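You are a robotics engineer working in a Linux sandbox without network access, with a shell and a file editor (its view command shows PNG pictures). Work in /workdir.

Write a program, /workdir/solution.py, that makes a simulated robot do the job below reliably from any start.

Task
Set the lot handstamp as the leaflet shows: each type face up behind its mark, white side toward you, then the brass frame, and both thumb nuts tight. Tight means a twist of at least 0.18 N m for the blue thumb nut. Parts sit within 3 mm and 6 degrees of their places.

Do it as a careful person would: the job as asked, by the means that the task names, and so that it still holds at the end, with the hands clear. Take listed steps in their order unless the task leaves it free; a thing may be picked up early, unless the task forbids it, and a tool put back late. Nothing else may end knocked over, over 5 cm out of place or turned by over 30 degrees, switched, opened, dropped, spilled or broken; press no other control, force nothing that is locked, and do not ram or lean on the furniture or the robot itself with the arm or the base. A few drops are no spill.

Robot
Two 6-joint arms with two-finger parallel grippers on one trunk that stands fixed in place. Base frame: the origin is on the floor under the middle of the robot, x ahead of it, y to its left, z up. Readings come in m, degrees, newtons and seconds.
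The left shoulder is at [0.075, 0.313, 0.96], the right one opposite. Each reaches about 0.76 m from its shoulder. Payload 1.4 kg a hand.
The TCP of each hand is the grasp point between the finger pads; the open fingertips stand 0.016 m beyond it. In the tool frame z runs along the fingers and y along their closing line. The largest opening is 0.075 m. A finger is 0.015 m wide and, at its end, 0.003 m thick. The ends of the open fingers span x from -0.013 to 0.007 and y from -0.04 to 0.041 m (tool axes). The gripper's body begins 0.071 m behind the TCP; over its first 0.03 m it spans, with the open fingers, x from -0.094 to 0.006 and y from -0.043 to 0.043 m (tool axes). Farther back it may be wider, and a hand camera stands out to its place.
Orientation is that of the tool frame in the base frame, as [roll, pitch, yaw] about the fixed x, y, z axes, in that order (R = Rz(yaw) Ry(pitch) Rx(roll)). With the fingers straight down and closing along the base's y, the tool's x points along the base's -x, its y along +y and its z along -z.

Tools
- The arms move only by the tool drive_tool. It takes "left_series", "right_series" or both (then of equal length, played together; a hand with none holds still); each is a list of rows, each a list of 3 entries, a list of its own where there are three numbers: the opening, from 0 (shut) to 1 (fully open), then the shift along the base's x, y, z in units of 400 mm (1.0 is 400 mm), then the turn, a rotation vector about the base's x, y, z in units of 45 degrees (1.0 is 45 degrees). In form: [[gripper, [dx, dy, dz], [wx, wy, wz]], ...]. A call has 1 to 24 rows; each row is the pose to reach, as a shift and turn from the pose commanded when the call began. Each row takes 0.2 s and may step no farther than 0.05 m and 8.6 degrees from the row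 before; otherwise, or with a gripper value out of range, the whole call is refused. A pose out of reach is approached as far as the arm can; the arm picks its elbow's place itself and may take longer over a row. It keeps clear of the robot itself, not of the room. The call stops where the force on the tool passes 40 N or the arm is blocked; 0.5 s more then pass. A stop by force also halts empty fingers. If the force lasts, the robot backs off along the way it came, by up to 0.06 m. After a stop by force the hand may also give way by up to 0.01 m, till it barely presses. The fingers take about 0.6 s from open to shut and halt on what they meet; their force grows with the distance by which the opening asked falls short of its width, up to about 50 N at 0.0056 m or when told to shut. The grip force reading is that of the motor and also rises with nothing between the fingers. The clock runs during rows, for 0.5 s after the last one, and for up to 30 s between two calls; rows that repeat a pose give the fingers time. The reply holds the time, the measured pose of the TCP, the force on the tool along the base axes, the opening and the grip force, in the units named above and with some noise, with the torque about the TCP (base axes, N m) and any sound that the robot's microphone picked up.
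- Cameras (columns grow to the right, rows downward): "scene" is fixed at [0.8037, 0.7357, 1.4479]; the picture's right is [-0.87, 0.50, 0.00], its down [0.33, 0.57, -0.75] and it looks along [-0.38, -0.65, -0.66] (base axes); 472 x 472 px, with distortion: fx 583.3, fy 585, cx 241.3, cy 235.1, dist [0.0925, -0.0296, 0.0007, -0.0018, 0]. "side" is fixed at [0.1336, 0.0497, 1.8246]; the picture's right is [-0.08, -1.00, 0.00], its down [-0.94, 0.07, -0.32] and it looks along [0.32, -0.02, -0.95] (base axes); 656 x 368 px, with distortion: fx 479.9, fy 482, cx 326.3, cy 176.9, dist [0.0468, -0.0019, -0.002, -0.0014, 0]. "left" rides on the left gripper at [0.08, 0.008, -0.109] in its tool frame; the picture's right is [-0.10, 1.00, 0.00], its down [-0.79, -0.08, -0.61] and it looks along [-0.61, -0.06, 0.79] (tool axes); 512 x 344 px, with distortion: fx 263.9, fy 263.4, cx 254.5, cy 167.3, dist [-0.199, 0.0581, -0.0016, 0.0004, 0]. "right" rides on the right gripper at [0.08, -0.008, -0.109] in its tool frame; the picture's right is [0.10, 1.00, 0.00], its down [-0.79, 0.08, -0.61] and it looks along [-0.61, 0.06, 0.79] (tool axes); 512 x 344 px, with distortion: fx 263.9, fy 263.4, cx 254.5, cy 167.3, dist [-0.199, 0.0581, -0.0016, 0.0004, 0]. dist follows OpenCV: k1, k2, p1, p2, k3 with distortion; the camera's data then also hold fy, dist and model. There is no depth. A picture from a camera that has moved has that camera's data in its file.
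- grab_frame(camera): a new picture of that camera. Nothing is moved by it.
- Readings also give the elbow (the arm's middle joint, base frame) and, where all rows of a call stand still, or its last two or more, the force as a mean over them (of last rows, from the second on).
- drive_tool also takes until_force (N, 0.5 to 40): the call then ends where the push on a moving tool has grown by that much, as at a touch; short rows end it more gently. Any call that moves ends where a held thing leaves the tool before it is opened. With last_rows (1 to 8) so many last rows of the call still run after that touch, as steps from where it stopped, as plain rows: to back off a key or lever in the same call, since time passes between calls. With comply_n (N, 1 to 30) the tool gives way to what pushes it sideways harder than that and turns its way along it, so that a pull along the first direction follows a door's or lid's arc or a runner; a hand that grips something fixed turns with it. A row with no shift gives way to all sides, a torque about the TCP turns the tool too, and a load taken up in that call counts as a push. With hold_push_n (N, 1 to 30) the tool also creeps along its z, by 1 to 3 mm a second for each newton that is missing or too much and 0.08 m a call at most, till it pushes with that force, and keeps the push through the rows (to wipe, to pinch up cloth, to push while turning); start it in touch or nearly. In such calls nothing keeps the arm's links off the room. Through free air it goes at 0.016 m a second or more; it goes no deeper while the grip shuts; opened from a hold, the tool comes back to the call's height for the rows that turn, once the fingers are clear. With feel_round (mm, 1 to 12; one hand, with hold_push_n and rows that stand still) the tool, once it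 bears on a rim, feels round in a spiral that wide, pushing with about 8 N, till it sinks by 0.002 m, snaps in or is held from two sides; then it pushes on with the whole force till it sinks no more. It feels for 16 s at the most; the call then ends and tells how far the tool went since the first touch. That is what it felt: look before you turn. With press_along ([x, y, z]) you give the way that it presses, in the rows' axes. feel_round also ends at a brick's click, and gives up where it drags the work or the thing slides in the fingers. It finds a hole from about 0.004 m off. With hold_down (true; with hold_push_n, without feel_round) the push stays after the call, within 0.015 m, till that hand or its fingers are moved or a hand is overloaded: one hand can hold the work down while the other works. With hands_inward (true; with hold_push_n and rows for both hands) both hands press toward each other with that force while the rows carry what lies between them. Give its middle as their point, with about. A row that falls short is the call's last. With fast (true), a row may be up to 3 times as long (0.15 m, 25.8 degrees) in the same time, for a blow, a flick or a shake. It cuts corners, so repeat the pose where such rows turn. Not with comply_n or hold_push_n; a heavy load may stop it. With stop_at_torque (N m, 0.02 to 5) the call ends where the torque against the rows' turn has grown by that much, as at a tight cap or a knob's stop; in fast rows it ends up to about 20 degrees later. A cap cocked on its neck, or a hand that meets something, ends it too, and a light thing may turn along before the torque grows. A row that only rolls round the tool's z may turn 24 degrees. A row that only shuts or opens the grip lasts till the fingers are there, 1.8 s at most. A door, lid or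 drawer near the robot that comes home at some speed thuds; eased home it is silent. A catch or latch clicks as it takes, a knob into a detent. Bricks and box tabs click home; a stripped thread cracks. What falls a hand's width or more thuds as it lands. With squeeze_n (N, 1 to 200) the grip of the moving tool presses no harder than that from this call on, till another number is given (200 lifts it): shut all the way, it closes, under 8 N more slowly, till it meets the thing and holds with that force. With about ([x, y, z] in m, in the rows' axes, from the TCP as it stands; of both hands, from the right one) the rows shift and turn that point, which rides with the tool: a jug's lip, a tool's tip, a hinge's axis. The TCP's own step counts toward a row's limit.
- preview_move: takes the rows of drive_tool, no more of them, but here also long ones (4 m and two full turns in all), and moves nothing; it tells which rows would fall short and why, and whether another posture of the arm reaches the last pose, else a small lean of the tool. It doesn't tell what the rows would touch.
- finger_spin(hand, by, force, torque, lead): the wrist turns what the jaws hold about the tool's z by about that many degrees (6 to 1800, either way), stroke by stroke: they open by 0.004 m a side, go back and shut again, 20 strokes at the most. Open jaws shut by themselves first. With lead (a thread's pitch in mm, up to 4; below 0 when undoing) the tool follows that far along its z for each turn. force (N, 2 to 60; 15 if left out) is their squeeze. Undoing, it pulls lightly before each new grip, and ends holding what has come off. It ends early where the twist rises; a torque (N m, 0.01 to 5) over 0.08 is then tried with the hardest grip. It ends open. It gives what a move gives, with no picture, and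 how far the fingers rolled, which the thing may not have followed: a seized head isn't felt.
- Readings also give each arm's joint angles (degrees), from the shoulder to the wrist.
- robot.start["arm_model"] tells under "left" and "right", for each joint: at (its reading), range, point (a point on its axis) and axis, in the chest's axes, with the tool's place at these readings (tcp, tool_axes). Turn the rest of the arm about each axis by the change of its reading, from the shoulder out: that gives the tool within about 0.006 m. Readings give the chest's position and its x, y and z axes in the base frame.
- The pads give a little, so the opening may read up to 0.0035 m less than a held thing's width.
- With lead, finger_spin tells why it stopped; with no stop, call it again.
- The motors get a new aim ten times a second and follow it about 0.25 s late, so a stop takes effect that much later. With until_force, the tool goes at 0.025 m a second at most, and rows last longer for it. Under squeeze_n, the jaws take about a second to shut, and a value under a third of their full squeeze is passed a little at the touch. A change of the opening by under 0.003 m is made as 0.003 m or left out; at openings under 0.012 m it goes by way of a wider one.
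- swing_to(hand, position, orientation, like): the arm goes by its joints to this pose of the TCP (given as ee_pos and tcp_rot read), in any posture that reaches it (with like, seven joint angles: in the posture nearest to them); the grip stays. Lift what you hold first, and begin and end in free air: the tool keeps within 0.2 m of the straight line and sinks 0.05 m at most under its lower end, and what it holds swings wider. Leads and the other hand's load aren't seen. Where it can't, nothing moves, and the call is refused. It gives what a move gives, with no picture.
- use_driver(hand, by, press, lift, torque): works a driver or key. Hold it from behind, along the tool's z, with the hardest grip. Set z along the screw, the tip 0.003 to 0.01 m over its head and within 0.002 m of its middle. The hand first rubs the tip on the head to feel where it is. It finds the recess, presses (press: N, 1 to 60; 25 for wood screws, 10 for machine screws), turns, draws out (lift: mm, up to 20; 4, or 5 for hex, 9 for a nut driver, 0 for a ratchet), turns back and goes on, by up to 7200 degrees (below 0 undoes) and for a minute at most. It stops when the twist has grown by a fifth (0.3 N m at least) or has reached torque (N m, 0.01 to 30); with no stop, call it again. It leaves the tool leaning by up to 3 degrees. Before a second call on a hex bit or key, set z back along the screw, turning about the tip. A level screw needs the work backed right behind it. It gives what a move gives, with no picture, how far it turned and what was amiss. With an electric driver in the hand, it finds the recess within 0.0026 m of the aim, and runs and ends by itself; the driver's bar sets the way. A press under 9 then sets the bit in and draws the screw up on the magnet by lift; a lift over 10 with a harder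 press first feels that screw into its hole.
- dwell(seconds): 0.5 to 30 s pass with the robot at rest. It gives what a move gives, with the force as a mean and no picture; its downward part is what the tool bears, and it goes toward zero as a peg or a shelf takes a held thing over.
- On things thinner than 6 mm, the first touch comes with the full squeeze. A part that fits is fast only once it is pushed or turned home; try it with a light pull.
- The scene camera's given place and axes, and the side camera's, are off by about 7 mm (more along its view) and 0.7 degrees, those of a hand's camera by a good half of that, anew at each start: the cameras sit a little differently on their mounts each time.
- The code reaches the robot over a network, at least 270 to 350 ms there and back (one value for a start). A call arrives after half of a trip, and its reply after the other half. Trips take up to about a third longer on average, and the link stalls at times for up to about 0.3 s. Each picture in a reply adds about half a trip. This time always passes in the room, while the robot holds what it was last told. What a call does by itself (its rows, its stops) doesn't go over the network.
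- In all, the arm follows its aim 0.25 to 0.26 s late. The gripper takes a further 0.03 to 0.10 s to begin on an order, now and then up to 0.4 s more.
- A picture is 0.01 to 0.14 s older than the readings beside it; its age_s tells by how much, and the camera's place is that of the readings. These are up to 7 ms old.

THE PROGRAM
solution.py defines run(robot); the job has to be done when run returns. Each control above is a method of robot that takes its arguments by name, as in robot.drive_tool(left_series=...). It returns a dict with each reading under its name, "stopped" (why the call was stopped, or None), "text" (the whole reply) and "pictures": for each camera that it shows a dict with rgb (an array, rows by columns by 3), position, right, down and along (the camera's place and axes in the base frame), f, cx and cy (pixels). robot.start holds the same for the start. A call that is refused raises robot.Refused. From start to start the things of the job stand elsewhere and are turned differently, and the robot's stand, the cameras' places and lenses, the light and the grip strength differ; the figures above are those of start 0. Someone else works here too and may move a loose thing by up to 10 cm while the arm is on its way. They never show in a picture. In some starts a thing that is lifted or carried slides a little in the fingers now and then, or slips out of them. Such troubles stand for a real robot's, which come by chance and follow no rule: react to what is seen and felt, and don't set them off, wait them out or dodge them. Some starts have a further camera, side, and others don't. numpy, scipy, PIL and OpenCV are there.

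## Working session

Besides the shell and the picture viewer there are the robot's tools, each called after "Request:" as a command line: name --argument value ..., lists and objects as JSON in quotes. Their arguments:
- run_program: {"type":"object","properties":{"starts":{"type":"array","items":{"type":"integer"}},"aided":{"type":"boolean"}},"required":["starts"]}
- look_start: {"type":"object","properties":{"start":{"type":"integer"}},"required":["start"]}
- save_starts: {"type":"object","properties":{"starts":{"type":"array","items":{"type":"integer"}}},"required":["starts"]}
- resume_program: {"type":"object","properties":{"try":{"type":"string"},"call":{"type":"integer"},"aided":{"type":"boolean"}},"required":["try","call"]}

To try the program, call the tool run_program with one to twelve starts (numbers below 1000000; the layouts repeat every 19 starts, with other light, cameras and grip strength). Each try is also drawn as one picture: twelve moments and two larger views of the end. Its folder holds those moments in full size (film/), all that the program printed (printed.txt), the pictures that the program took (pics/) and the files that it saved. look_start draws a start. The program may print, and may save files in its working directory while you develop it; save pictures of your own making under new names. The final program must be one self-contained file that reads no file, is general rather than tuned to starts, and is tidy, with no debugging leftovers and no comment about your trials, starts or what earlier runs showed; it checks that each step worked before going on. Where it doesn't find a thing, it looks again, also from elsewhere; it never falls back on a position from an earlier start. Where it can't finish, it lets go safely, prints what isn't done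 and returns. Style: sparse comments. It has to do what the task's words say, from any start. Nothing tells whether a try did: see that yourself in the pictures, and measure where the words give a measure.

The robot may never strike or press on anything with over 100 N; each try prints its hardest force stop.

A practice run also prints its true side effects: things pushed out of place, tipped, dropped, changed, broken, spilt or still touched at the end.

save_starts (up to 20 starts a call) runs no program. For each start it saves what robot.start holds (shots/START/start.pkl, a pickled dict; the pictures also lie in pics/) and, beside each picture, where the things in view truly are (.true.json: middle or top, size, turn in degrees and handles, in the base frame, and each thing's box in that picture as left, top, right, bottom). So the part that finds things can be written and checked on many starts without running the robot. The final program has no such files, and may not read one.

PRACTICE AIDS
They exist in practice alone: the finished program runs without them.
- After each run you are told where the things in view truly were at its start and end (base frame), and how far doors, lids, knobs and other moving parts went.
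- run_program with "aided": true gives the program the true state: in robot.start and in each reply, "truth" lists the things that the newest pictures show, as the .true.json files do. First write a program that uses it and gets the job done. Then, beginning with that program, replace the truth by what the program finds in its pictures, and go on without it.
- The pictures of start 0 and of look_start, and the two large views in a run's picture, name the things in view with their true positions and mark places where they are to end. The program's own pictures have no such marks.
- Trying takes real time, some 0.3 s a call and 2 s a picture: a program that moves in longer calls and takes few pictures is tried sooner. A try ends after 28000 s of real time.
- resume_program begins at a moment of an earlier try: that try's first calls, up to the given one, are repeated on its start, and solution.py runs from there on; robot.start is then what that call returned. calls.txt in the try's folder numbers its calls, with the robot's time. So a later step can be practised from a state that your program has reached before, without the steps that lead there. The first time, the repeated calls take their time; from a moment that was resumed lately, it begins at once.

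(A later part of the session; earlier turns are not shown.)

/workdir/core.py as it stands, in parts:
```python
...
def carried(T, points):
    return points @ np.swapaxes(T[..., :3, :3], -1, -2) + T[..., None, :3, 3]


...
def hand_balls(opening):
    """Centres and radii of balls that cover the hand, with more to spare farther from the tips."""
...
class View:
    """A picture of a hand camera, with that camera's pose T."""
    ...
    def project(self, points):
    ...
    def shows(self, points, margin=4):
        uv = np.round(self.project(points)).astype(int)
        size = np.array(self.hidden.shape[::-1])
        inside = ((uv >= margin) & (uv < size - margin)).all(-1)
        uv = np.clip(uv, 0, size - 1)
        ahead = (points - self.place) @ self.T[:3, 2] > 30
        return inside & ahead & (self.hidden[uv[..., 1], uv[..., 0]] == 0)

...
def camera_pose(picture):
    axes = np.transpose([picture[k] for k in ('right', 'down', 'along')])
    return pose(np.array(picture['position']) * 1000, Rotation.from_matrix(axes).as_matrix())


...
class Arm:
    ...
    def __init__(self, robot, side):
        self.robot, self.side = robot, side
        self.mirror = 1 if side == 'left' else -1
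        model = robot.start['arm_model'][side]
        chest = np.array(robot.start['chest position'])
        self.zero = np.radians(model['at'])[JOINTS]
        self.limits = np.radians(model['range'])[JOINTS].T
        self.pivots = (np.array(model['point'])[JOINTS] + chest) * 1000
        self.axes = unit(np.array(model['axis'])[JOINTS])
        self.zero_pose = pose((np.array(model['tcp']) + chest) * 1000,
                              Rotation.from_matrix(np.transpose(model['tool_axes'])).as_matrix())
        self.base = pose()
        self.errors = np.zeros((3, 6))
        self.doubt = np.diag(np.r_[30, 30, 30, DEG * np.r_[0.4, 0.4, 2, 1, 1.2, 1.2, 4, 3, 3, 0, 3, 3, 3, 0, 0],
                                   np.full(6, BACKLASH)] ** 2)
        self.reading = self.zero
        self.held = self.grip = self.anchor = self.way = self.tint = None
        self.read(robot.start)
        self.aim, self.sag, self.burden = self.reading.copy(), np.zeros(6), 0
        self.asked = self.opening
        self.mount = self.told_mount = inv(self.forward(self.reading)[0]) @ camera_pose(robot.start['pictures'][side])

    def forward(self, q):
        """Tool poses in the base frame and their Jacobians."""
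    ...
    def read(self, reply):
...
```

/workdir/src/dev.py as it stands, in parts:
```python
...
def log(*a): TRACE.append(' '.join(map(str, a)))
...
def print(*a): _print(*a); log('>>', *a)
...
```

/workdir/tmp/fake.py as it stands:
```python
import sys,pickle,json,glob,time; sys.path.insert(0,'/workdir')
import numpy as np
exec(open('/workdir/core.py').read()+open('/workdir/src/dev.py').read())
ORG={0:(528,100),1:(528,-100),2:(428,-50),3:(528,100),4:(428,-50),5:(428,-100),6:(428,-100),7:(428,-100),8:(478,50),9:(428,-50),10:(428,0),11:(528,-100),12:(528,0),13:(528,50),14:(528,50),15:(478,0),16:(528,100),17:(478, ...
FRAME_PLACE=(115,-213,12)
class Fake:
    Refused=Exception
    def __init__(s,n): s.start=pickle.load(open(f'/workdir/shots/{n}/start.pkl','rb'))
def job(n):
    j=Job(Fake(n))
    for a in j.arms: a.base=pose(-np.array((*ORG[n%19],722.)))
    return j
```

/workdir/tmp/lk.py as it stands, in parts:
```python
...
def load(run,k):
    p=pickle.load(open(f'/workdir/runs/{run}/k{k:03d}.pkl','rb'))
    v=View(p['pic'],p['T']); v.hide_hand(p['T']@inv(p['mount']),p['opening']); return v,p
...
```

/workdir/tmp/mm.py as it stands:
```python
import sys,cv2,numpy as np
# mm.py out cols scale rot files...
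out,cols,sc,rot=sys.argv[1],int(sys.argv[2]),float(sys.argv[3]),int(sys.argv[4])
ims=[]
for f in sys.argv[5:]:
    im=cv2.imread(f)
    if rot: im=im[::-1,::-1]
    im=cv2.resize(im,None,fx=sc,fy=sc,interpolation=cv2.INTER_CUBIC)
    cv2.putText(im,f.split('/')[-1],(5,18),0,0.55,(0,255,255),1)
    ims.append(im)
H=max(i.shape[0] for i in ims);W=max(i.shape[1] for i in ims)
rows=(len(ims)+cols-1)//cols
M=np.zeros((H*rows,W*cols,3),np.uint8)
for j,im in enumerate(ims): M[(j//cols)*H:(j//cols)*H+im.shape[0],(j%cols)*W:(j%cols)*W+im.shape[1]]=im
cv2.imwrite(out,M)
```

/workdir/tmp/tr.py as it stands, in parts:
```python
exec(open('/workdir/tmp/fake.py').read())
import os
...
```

View /workdir/tmp/m.jpg

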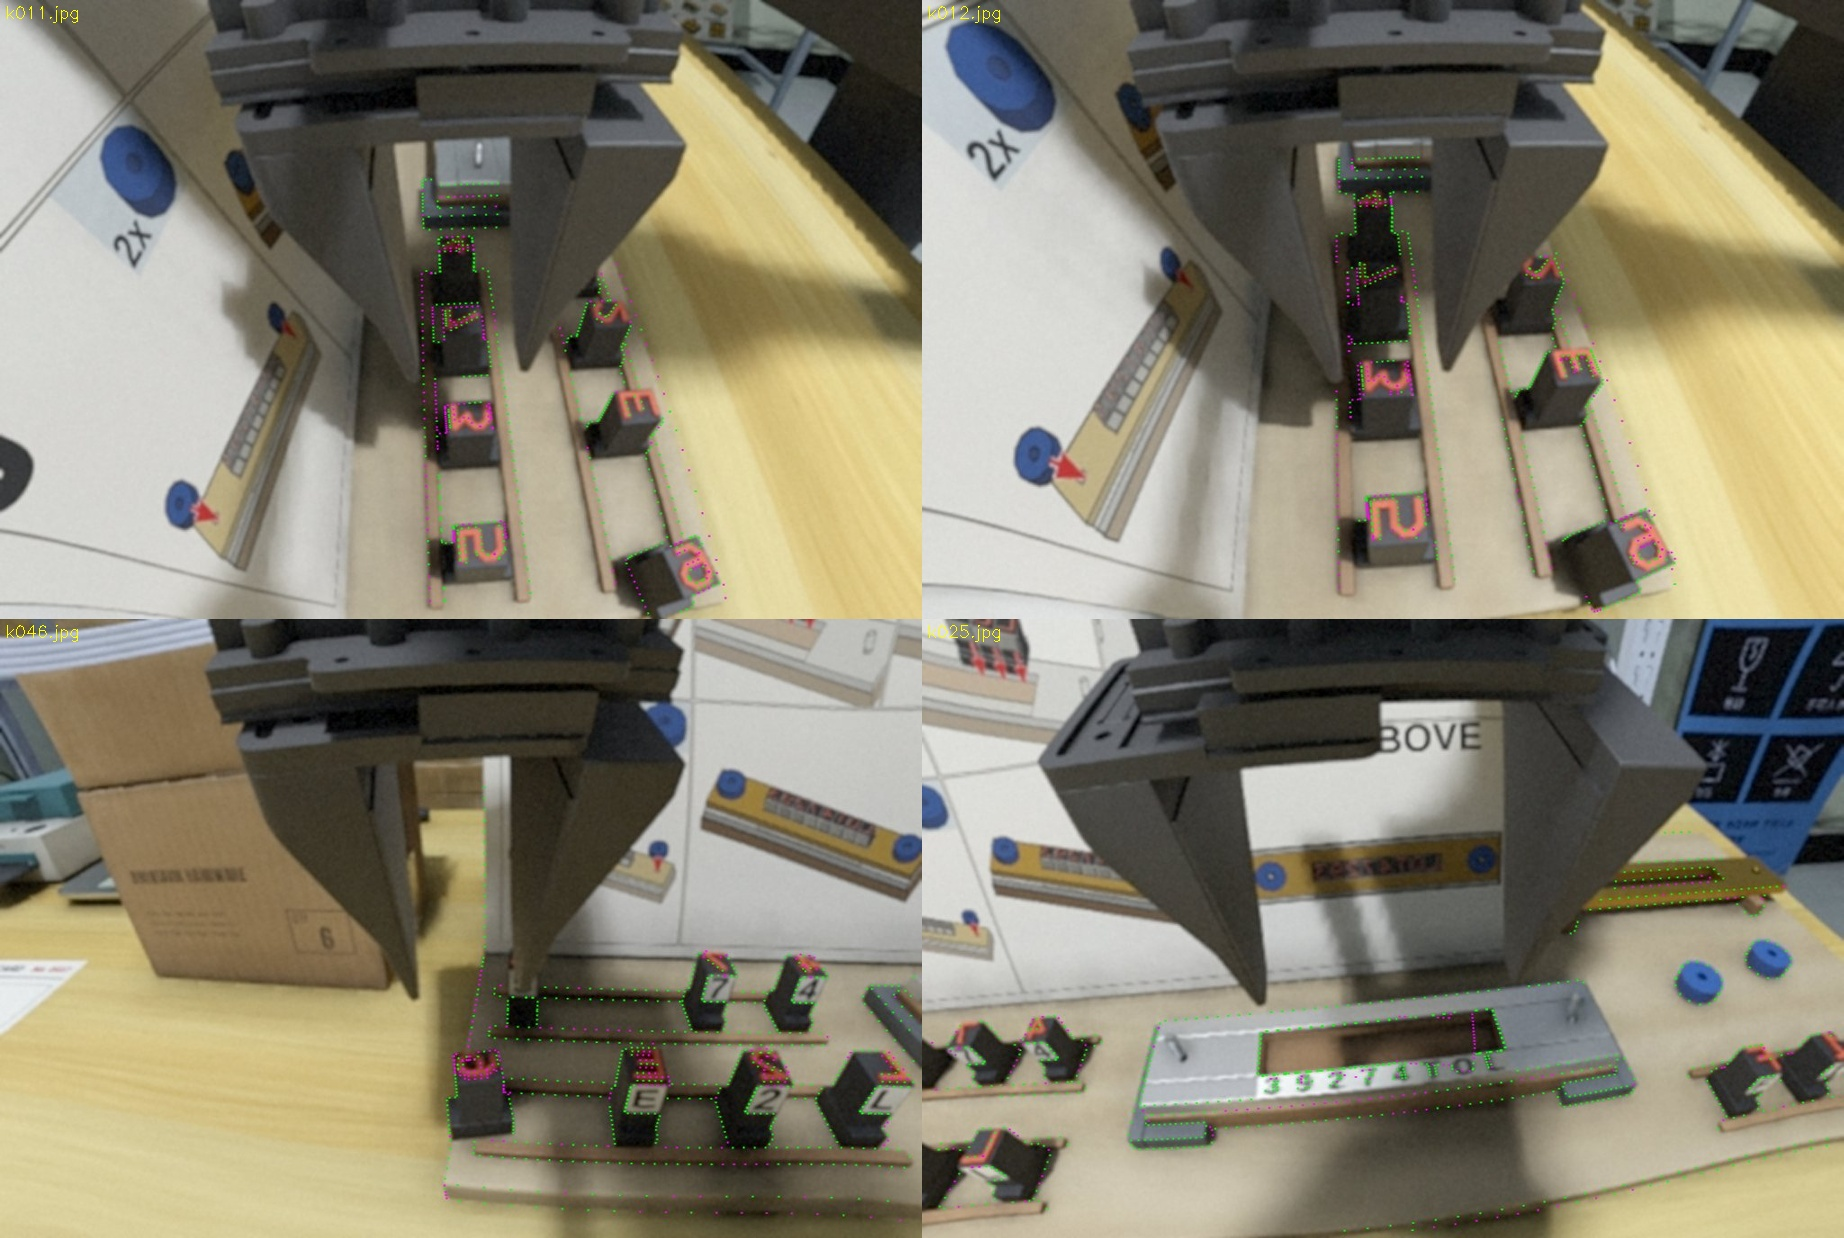

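```bash
cd /workdir && python - <<'E'
import cv2,numpy as np
a=cv2.imread('runs/037_start103/k012.jpg')[340:540,430:630]; b=cv2.imread('runs/037_start103/k046.jpg')[440:640,440:640]
c=np.hstack([cv2.resize(x,None,fx=4,fy=4,interpolation=cv2.INTER_CUBIC) for x in (a,b)]); cv2.imwrite('tmp/m1.png',c)
E
python tmp/mm.py tmp/m.jpg 2 0.8 0 runs/037_start108/k091.jpg runs/037_start108/k092.jpg runs/037_start108/k096.jpg runs/037_start108/k104.jpg; cat tmp/q2.py; grep -n "" runs/037_start108/calls.txt | sed -n 266,280p | cut -c1-200
```

```text
import pickle,sys,numpy as np
sys.path.insert(0,'/workdir'); sys.path.insert(0,'/workdir/tmp')
from core import *
np.set_printoptions(precision=1,suppress=True,linewidth=220)
run=sys.argv[1]; n=int(run.split('start')[1])
L=pickle.load(open(run+'/log.pkl','rb'))
class R: start=pickle.load(open('shots/%d/start.pkl'%n,'rb'))
arms={s:Arm(R,s) for s in ('left','right')}
cmd={s:a.forward(a.reading)[0] for s,a in arms.items()}
a,b=int(sys.argv[2]),int(sys.argv[3])
for i,(k,kw,o) in enumerate(L):
    if k!='drive_tool': continue
    s=[x for x in kw if x.endswith('series')][0]; side=s.split('_')[0]; arm=arms[side]
    r=kw[s][-1]
    cmd[side]=nudged(cmd[side],np.r_[np.array(r[1])*400,np.array(r[2])*45*DEG])
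    arm.read(o)
    if o['stopped']: cmd[side]=arm.forward(arm.reading)[0]
    q,miss=arm.inverse(cmd[side],arm.reading)
    g=gap(cmd[side],arm.forward(arm.reading)[0])
    if a<=i<b: print(i,side[0],len(kw[s]),'cmd-read',g[:3],g[3:]/DEG,'q',(q-arm.reading)/DEG,'%.1f'%miss,'rd-j',arm.reading/DEG-np.array(o[side+'_joint angles'])[JOINTS],'elb %.0f'%(arm.reading[2]/DEG),'OUT'*('out of reach' in o['text']))
266:266 619.9 s grab_frame
267:267 625.9 s drive_tool
268:268 626.3 s grab_frame
269:269 629.6 s drive_tool
270:270 631.0 s drive_tool
271:271 631.4 s grab_frame
272:272 634.7 s drive_tool
273:273 636.1 s drive_tool
274:274 637.4 s drive_tool
275:275 640.3 s drive_tool
276:276 641.4 s swing_to
277:277 642.9 s drive_tool
278:278 644.6 s drive_tool
279:279 650.2 s drive_tool
280:280 650.5 s grab_frame
```

View /workdir/tmp/m1.png

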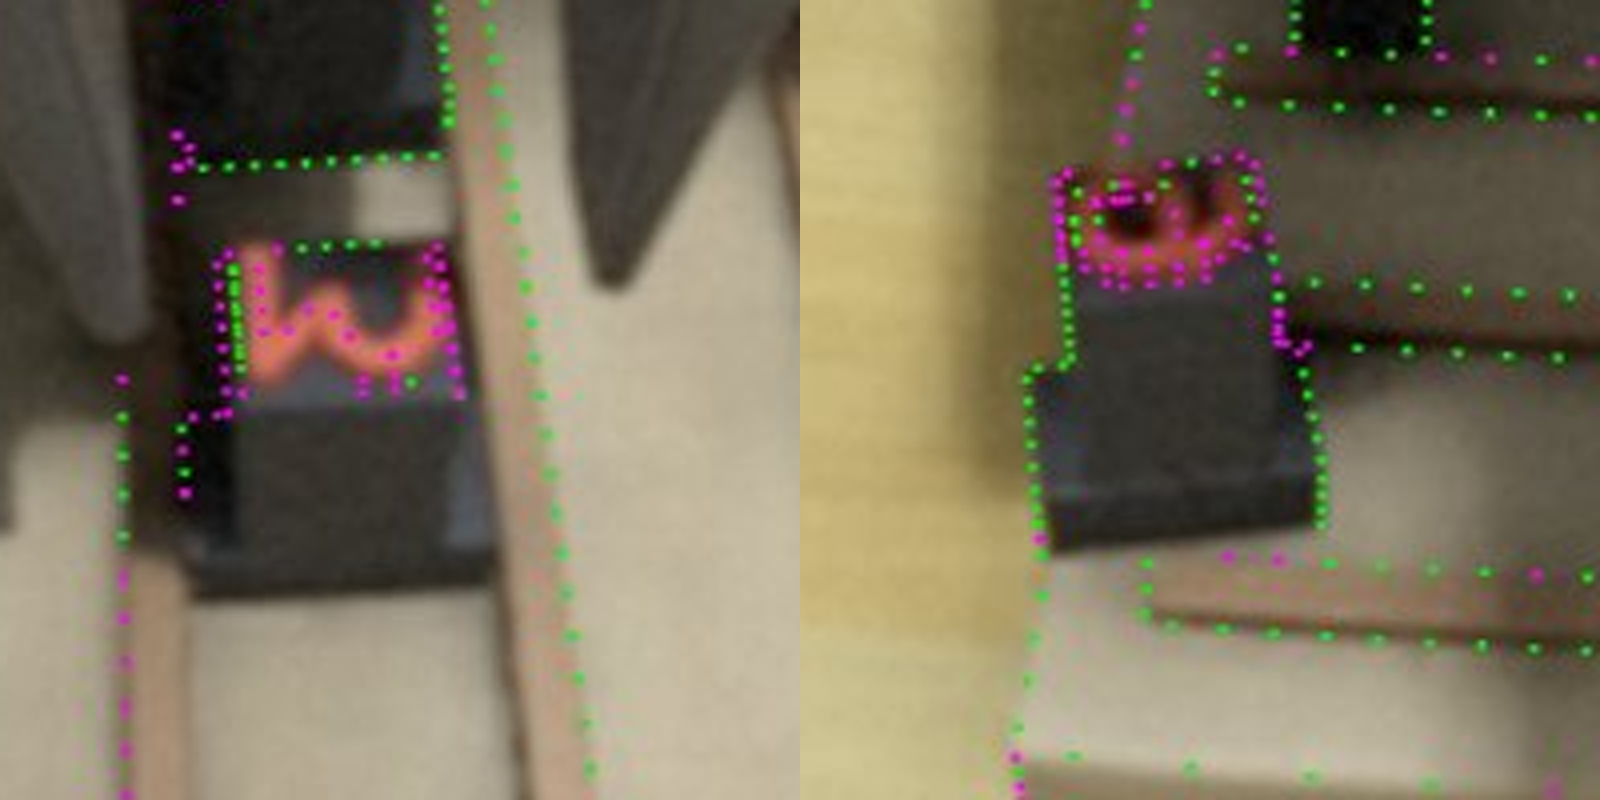

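View /workdir/tmp/m.jpg

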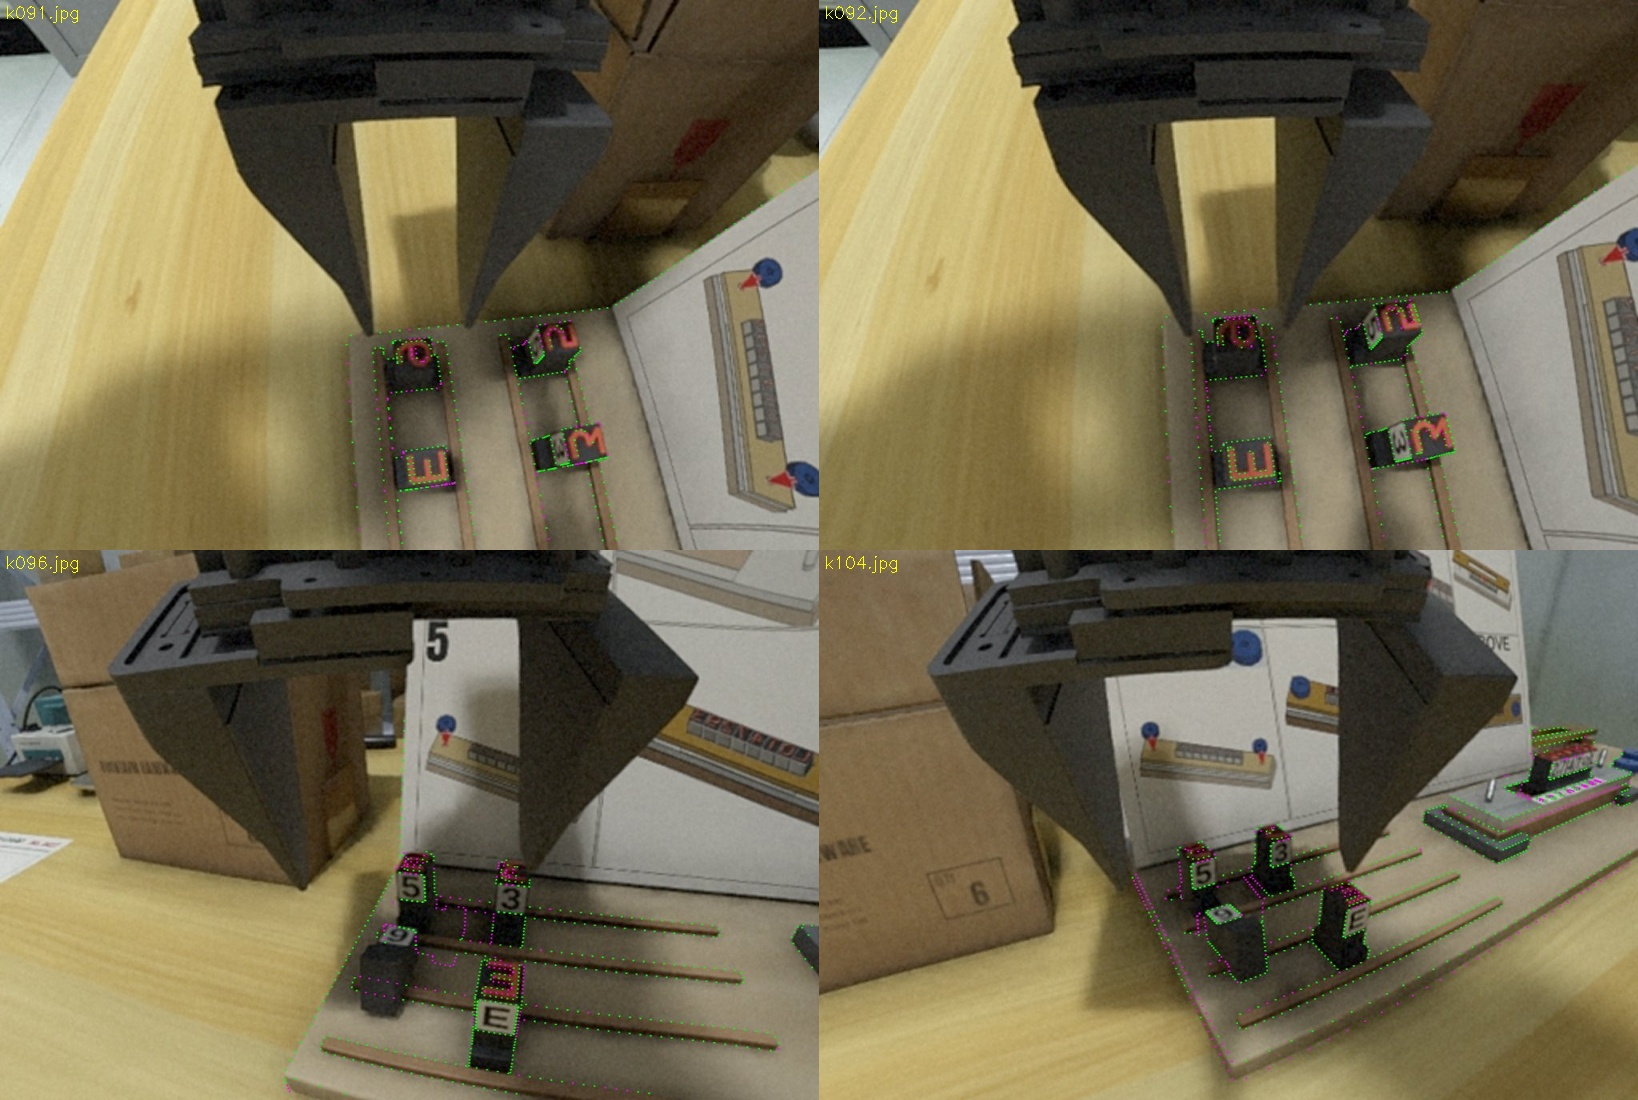

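```bash
cd /workdir && python tmp/q2.py runs/037_start108 262 280; python - <<'E'
import pickle
L=pickle.load(open('/workdir/runs/037_start108/log.pkl','rb'))
for i in range(266,277):
    k,kw,o=L[i]
    if k=='grab_frame': continue
    print(i,k,{a:(len(b) if a.endswith('series') else b) for a,b in kw.items()}); print('   ',o['left_ee_pos'],o['left_tcp_rot'],o['left_contact_force'],o['left_wrist_torque'],o['left_joint angles'],o['left_elbow'],o['left_opening']); print('   ',o['text'].split('\n')[0][:200])
    for t in o['truth'] if isinstance(o['truth'],list) else o['truth']['things']:
        if 'nine' in t['name'] or 'front flap' in t['name']: print('      ',t['name'],t['centre'],t.get('tilt'),t.get('now'))
E
```

```text
263 l 2 cmd-read [-1.1 -1.4 -7.8] [0.7 0.2 0.3] q [ 0.4  0.8  0.1 -0.6  0.6  0.7] 0.0 rd-j [ 0.1 -0.1  0.2 -0.1  0.1  0. ] elb 58 
264 l 4 cmd-read [ 2.7 -2.3 11.2] [ 0.1 -1.2  0.2] q [ 0.3 -1.2 -0.4  0.4  0.5  0.5] 0.0 rd-j [ 0.   0.  -0.  -0.1 -0.  -0. ] elb 55 
266 l 21 cmd-read [ 1.3 -4.4 -0.6] [-0.6  0.3  0.2] q [ 0.4  0.5 -0.5  0.4 -0.6  0.6] 0.0 rd-j [ 0.  -0.1  0.2 -0.1 -0.  -0. ] elb 75 
268 l 3 cmd-read [-2.5 -1.8 -5.6] [0.1 0.8 0.2] q [ 0.2  0.5  0.4 -0.3  0.3  0.5] 0.0 rd-j [ 0.  -0.   0.   0.1  0.   0.1] elb 78 
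269 l 2 cmd-read [3.8 0.4 6.6] [ 0.6 -0.9 -0. ] q [ 0.2 -0.9 -0.1 -0.1  0.3  0.2] 0.0 rd-j [ 0.   0.1 -0.1  0.1 -0.  -0.1] elb 78 
271 l 3 cmd-read [-15.1  -5.9 -17.5] [-1.4  3.2 -0.2] q [ 0.   1.9  1.4  0.2 -0.4 -0.2] 0.0 rd-j [ 0.1 -0.   0.1  0.   0.  -0. ] elb 78 
272 l 2 cmd-read [-19.6  -7.2 -16.5] [-1.7  4.4  0. ] q [ 0.   1.8  1.4  1.5 -0.3  0. ] 0.0 rd-j [ 0.  -0.1  0.  -0.   0.  -0. ] elb 78 
273 l 2 cmd-read [-20.   -5.8 -16.6] [-1.6  4.5  0.3] q [-0.1  1.8  1.4  1.5 -0.2  0.2] 0.0 rd-j [-0.  -0.  -0.  -0.  -0.1  0.1] elb 78 
274 l 2 cmd-read [0. 0. 0.] [-0.  0.  0.] q [0. 0. 0. 0. 0. 0.] 0.0 rd-j [ 0.1 -0.1  0.1  0.1  0.1 -0. ] elb 78 
276 l 2 cmd-read [-0.5 -0.2  0.1] [-0.   0.1 -0. ] q [ 0.  -0.   0.1  0.1  0.  -0. ] 0.0 rd-j [ 0.1 -0.   0.   0.1 -0.1  0.1] elb 78 
277 l 4 cmd-read [3.8 1.3 9.6] [ 0.4 -1.3  0.1] q [-0.  -1.3 -0.1 -0.1 -0.   0.1] 0.0 rd-j [ 0.  -0.1  0.1 -0.  -0.  -0.1] elb 75 
278 l 23 cmd-read [ 1.2  1.5 -3.4] [ 0.1  0.5 -0. ] q [-0.3  0.8 -0.8  0.4 -0.2 -0.2] 0.0 rd-j [-0.  0. -0.  0.  0.  0.] elb 68 
266 drive_tool {'left_series': 21}
    [0.4866, 0.3611, 0.8013] [177.5, -11.1, -87.4] [-1.3, -0.1, -1.2] [0.02, -0.02, -0.03] [-17.6, 51.1, 0.0, 75.0, 59.2, 80.0, 74.3] [0.2751, 0.3679, 1.126] 0.0301
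    clock: 625.9
       figure nine type [0.483, 0.355, 0.74] 0 None
       packing carton front flap [0.57, 0.515, 0.87] None 6.0
268 drive_tool {'left_series': 3}
    [0.4843, 0.3598, 0.7775] [177.8, -10.9, -87.2] [-0.5, 0.9, 0.2] [-0.01, 0.03, -0.01] [-17.5, 52.5, 0.0, 78.3, 54.1, 80.0, 74.6] [0.2791, 0.369, 1.121] 0.0301
    clock: 629.6
       figure nine type [0.483, 0.355, 0.74] 0 None
       packing carton front flap [0.57, 0.515, 0.87] None 6.0
269 drive_tool {'left_series': 2}
    [0.4863, 0.3604, 0.7798] [177.9, -10.8, -87.0] [1.0, 0.9, -0.1] [-0.02, -0.01, -0.01] [-17.5, 52.4, 0.0, 77.8, 54.5, 80.1, 75.0] [0.2791, 0.369, 1.121] 0.0301
    clock: 631.0
       figure nine type [0.483, 0.355, 0.74] 0 None
       packing carton front flap [0.57, 0.515, 0.87] None 6.0
271 drive_tool {'left_series': 3}
    [0.4968, 0.3648, 0.7689] [-179.1, -10.1, -87.6] [-0.4, -0.3, 1.2] [0.03, -0.04, 0.02] [-17.7, 53.4, 0.0, 78.3, 50.0, 80.0, 74.7] [0.281, 0.37, 1.117] 0.0301
    clock: 634.7
       figure nine type [0.487, 0.355, 0.742] 12 None
       packing carton front flap [0.572, 0.516, 0.87] None 1.1
272 drive_tool {'left_series': 2}
    [0.498, 0.3636, 0.7685] [-178.8, -10.2, -87.8] [-0.6, -0.7, 1.7] [0.01, -0.03, 0.02] [-17.5, 53.5, 0.0, 78.4, 49.7, 79.8, 74.7] [0.281, 0.37, 1.117] 0.0301
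    clock: 636.1
       figure nine type [0.488, 0.355, 0.742] 16 None
       packing carton front flap [0.573, 0.516, 0.87] None 0.4
273 drive_tool {'left_series': 2}
    [0.4982, 0.3638, 0.7684] [-178.8, -10.2, -87.7] [0.6, -0.5, 1.3] [0.0, -0.07, 0.01] [-17.5, 53.5, 0.0, 78.4, 49.7, 79.9, 74.7] [0.281, 0.37, 1.117] 0.0301
    clock: 637.4
       figure nine type [0.488, 0.355, 0.742] 17 None
       packing carton front flap [0.573, 0.516, 0.87] None 0.3
274 drive_tool {'left_series': 2, 'squeeze_n': 20}
    [0.5015, 0.3609, 0.7718] [-177.9, -12.0, -87.3] [0.6, -0.4, -1.2] [0.02, -0.06, 0.01] [-17.8, 53.4, 0.0, 78.3, 49.3, 77.8, 75.1] [0.2809, 0.3711, 1.117] 0.0
    clock: 640.3
       figure nine type [0.504, 0.354, 0.733] 104 None
       packing carton front flap [0.573, 0.516, 0.87] None -0.0
275 swing_to {'hand': 'left', 'position': [0.5014996459094949, 0.36090067826820366, 0.7718002291954776], 'orientation': [-177.89999211957394, -12.000020181618954, -87.30005282304457], 'like': [-17.731404989483607, 53.34953109102044, 0.0, 78.36850769799894, 49.36135574100701, 77.86817962837604, 75.07525515817682]}
    [0.502, 0.3611, 0.7716] [-177.8, -12.0, -87.4] [0.1, 0.2, 0.1] [0.0, 0.01, 0.01] [-17.8, 53.4, 0.0, 78.3, 49.2, 77.9, 75.0] [0.2809, 0.3711, 1.117] 0.0
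    clock: 641.4
       figure nine type [0.504, 0.354, 0.733] 104 None
       packing carton front flap [0.573, 0.516, 0.87] None -0.1
276 drive_tool {'left_series': 2}
    [0.502, 0.3611, 0.7717] [-177.8, -12.0, -87.3] [0.2, 0.2, 0.0] [-0.03, -0.03, 0.02] [-17.8, 53.4, 0.0, 78.3, 49.2, 77.9, 75.0] [0.2809, 0.3711, 1.117] 0.0299
    clock: 642.9
       figure nine type [0.504, 0.354, 0.733] 104 None
       packing carton front flap [0.573, 0.516, 0.87] None -0.1
```

```bash
cd /workdir && ls runs/037_start108/film runs/037_start108/pics | head -30; python - <<'E'
import cv2
print(cv2.imread('/workdir/runs/037_start108/film.png').shape)
E
```

```text
runs/037_start108/film:
00_0s.png
01_26s.png
02_65s.png
03_102s.png
04_138s.png
05_179s.png
06_247s.png
07_313s.png
08_395s.png
09_498s.png
10_650s.png
11_763s.png

runs/037_start108/pics:
000_left.json
000_left.png
000_right.json
000_right.png
000_scene.json
000_scene.png
000_side.json
000_side.png
004_left.json
004_left.png
006_left.json
006_left.png
007_left.json
007_left.png
010_left.json
(1000, 1280, 3)
```

View /workdir/runs/037_start108/film.png

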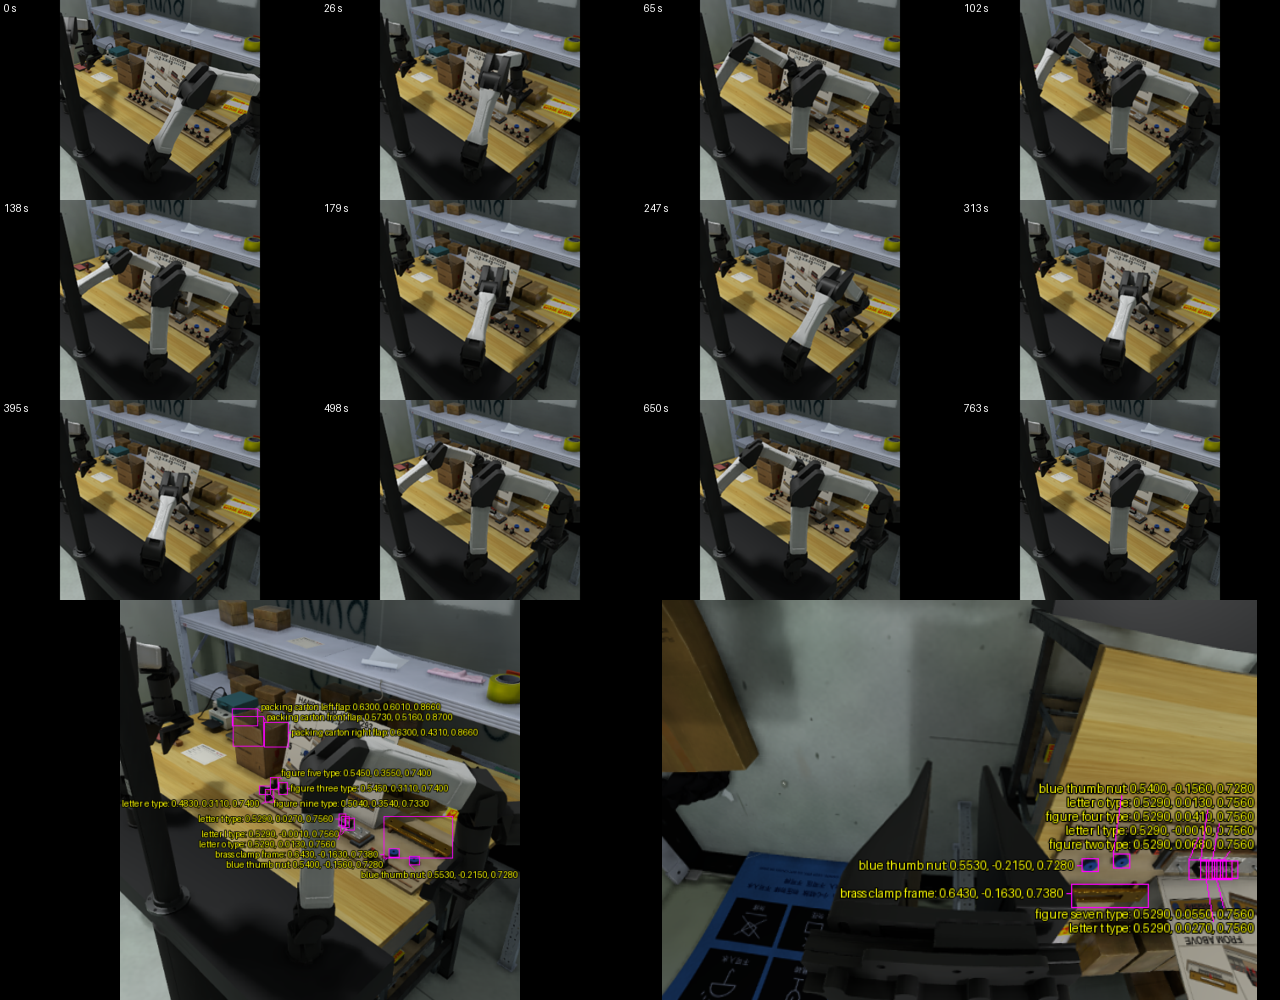

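```bash
cd /workdir && cat > tmp/h1.py <<'E'
exec(open('/workdir/tmp/fake.py').read())
tiles=[]
for n in list(range(19))+list(range(100,120)):
    j=job(n); st=j.robot.start
    for cam in ('scene','side'):
        if cam not in st['pictures']: continue
        p=st['pictures'][cam]; v=View(p,camera_pose(p))
        for a in j.arms:
            T,_,piv=a.forward(a.reading)
            mid=carried(T,np.array([[-30.,0,-110]]))
            pts=carried(T,np.array([[0,0,16.],[-44,0,-240]]))
            if v.shows(pts,10).all():
                tiles.append((norm(mid[0]-v.place)/v.focal[0],n,cam,a.side,v,T,piv))
tiles.sort(key=lambda t:t[0])
out=[]
for d,n,cam,side,v,T,piv in tiles[:12]:
    c=v.project(carried(T,np.array([[-30.,0,-120]])))[0]; s=d*400/400
    M=np.array([[s,0,200-s*c[0]],[0,s,200-s*c[1]]])
    im=cv2.warpAffine((255*(v.rgb[:,:,::-1]/255)**.55).astype(np.uint8),M,(400,400),flags=cv2.INTER_CUBIC)
    cen,rad=hand_balls(75)
    for u,r in zip(v.project(carried(T,cen)),rad):
        if r>20: cv2.circle(im,tuple(((u-c)*s+200).astype(int)),int(r),(0,255,0),1)
    for u in v.project(piv[3:]): cv2.circle(im,tuple(((u-c)*s+200).astype(int)),3,(0,0,255),-1)
    cv2.putText(im,'%d %s %s'%(n,cam,side),(5,15),0,.5,(0,255,255),1); out.append(im)
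    print(n,cam,side,(v.place-T[:3,3])@T[:3,:3])
while len(out)%4: out.append(out[0]*0)
cv2.imwrite('/workdir/tmp/m.jpg',np.vstack([np.hstack(out[i:i+4]) for i in range(0,len(out),4)]))
a=j.arms[0]; T,_,piv=a.forward(a.reading); print(carried(inv(T),piv), a.axes)
E
python tmp/h1.py
```

```text
113 scene right [-188.3 -296.3 -486.7]
6 scene right [-152.6 -184.9 -591.2]
107 scene right [-443.5 -269.5 -445.8]
10 scene left [ 305.6  507.4 -406. ]
119 side left [ 526.5  278.2 -339.3]
118 scene right [-243.9 -540.4 -729.8]
109 scene right [-478.5 -260.2 -455.3]
16 scene left [ 175.1   -3.8 -696.6]
119 scene right [-473.8 -105.9 -660.8]
100 scene right [-519.  -227.3 -555.6]
4 scene right [-479.1  -19.4 -739.3]
17 scene right [ 486.9 -346.  -820.7]
[[ 312.5 -154.2   18.1]
 [ 293.8 -145.7  -22.5]
 [ 187.9  -97.5 -259.4]
 [ -43.7    0.9 -240.3]
 [ -80.3   15.5 -166.3]
 [ -44.     0.  -131. ]] [[ 0.   0.  -1. ]
 [-0.4  0.9  0. ]
 [-0.4  0.9  0. ]
 [-0.4  0.9  0. ]
 [ 0.9  0.4  0. ]
 [-0.  -0.   1. ]]
```

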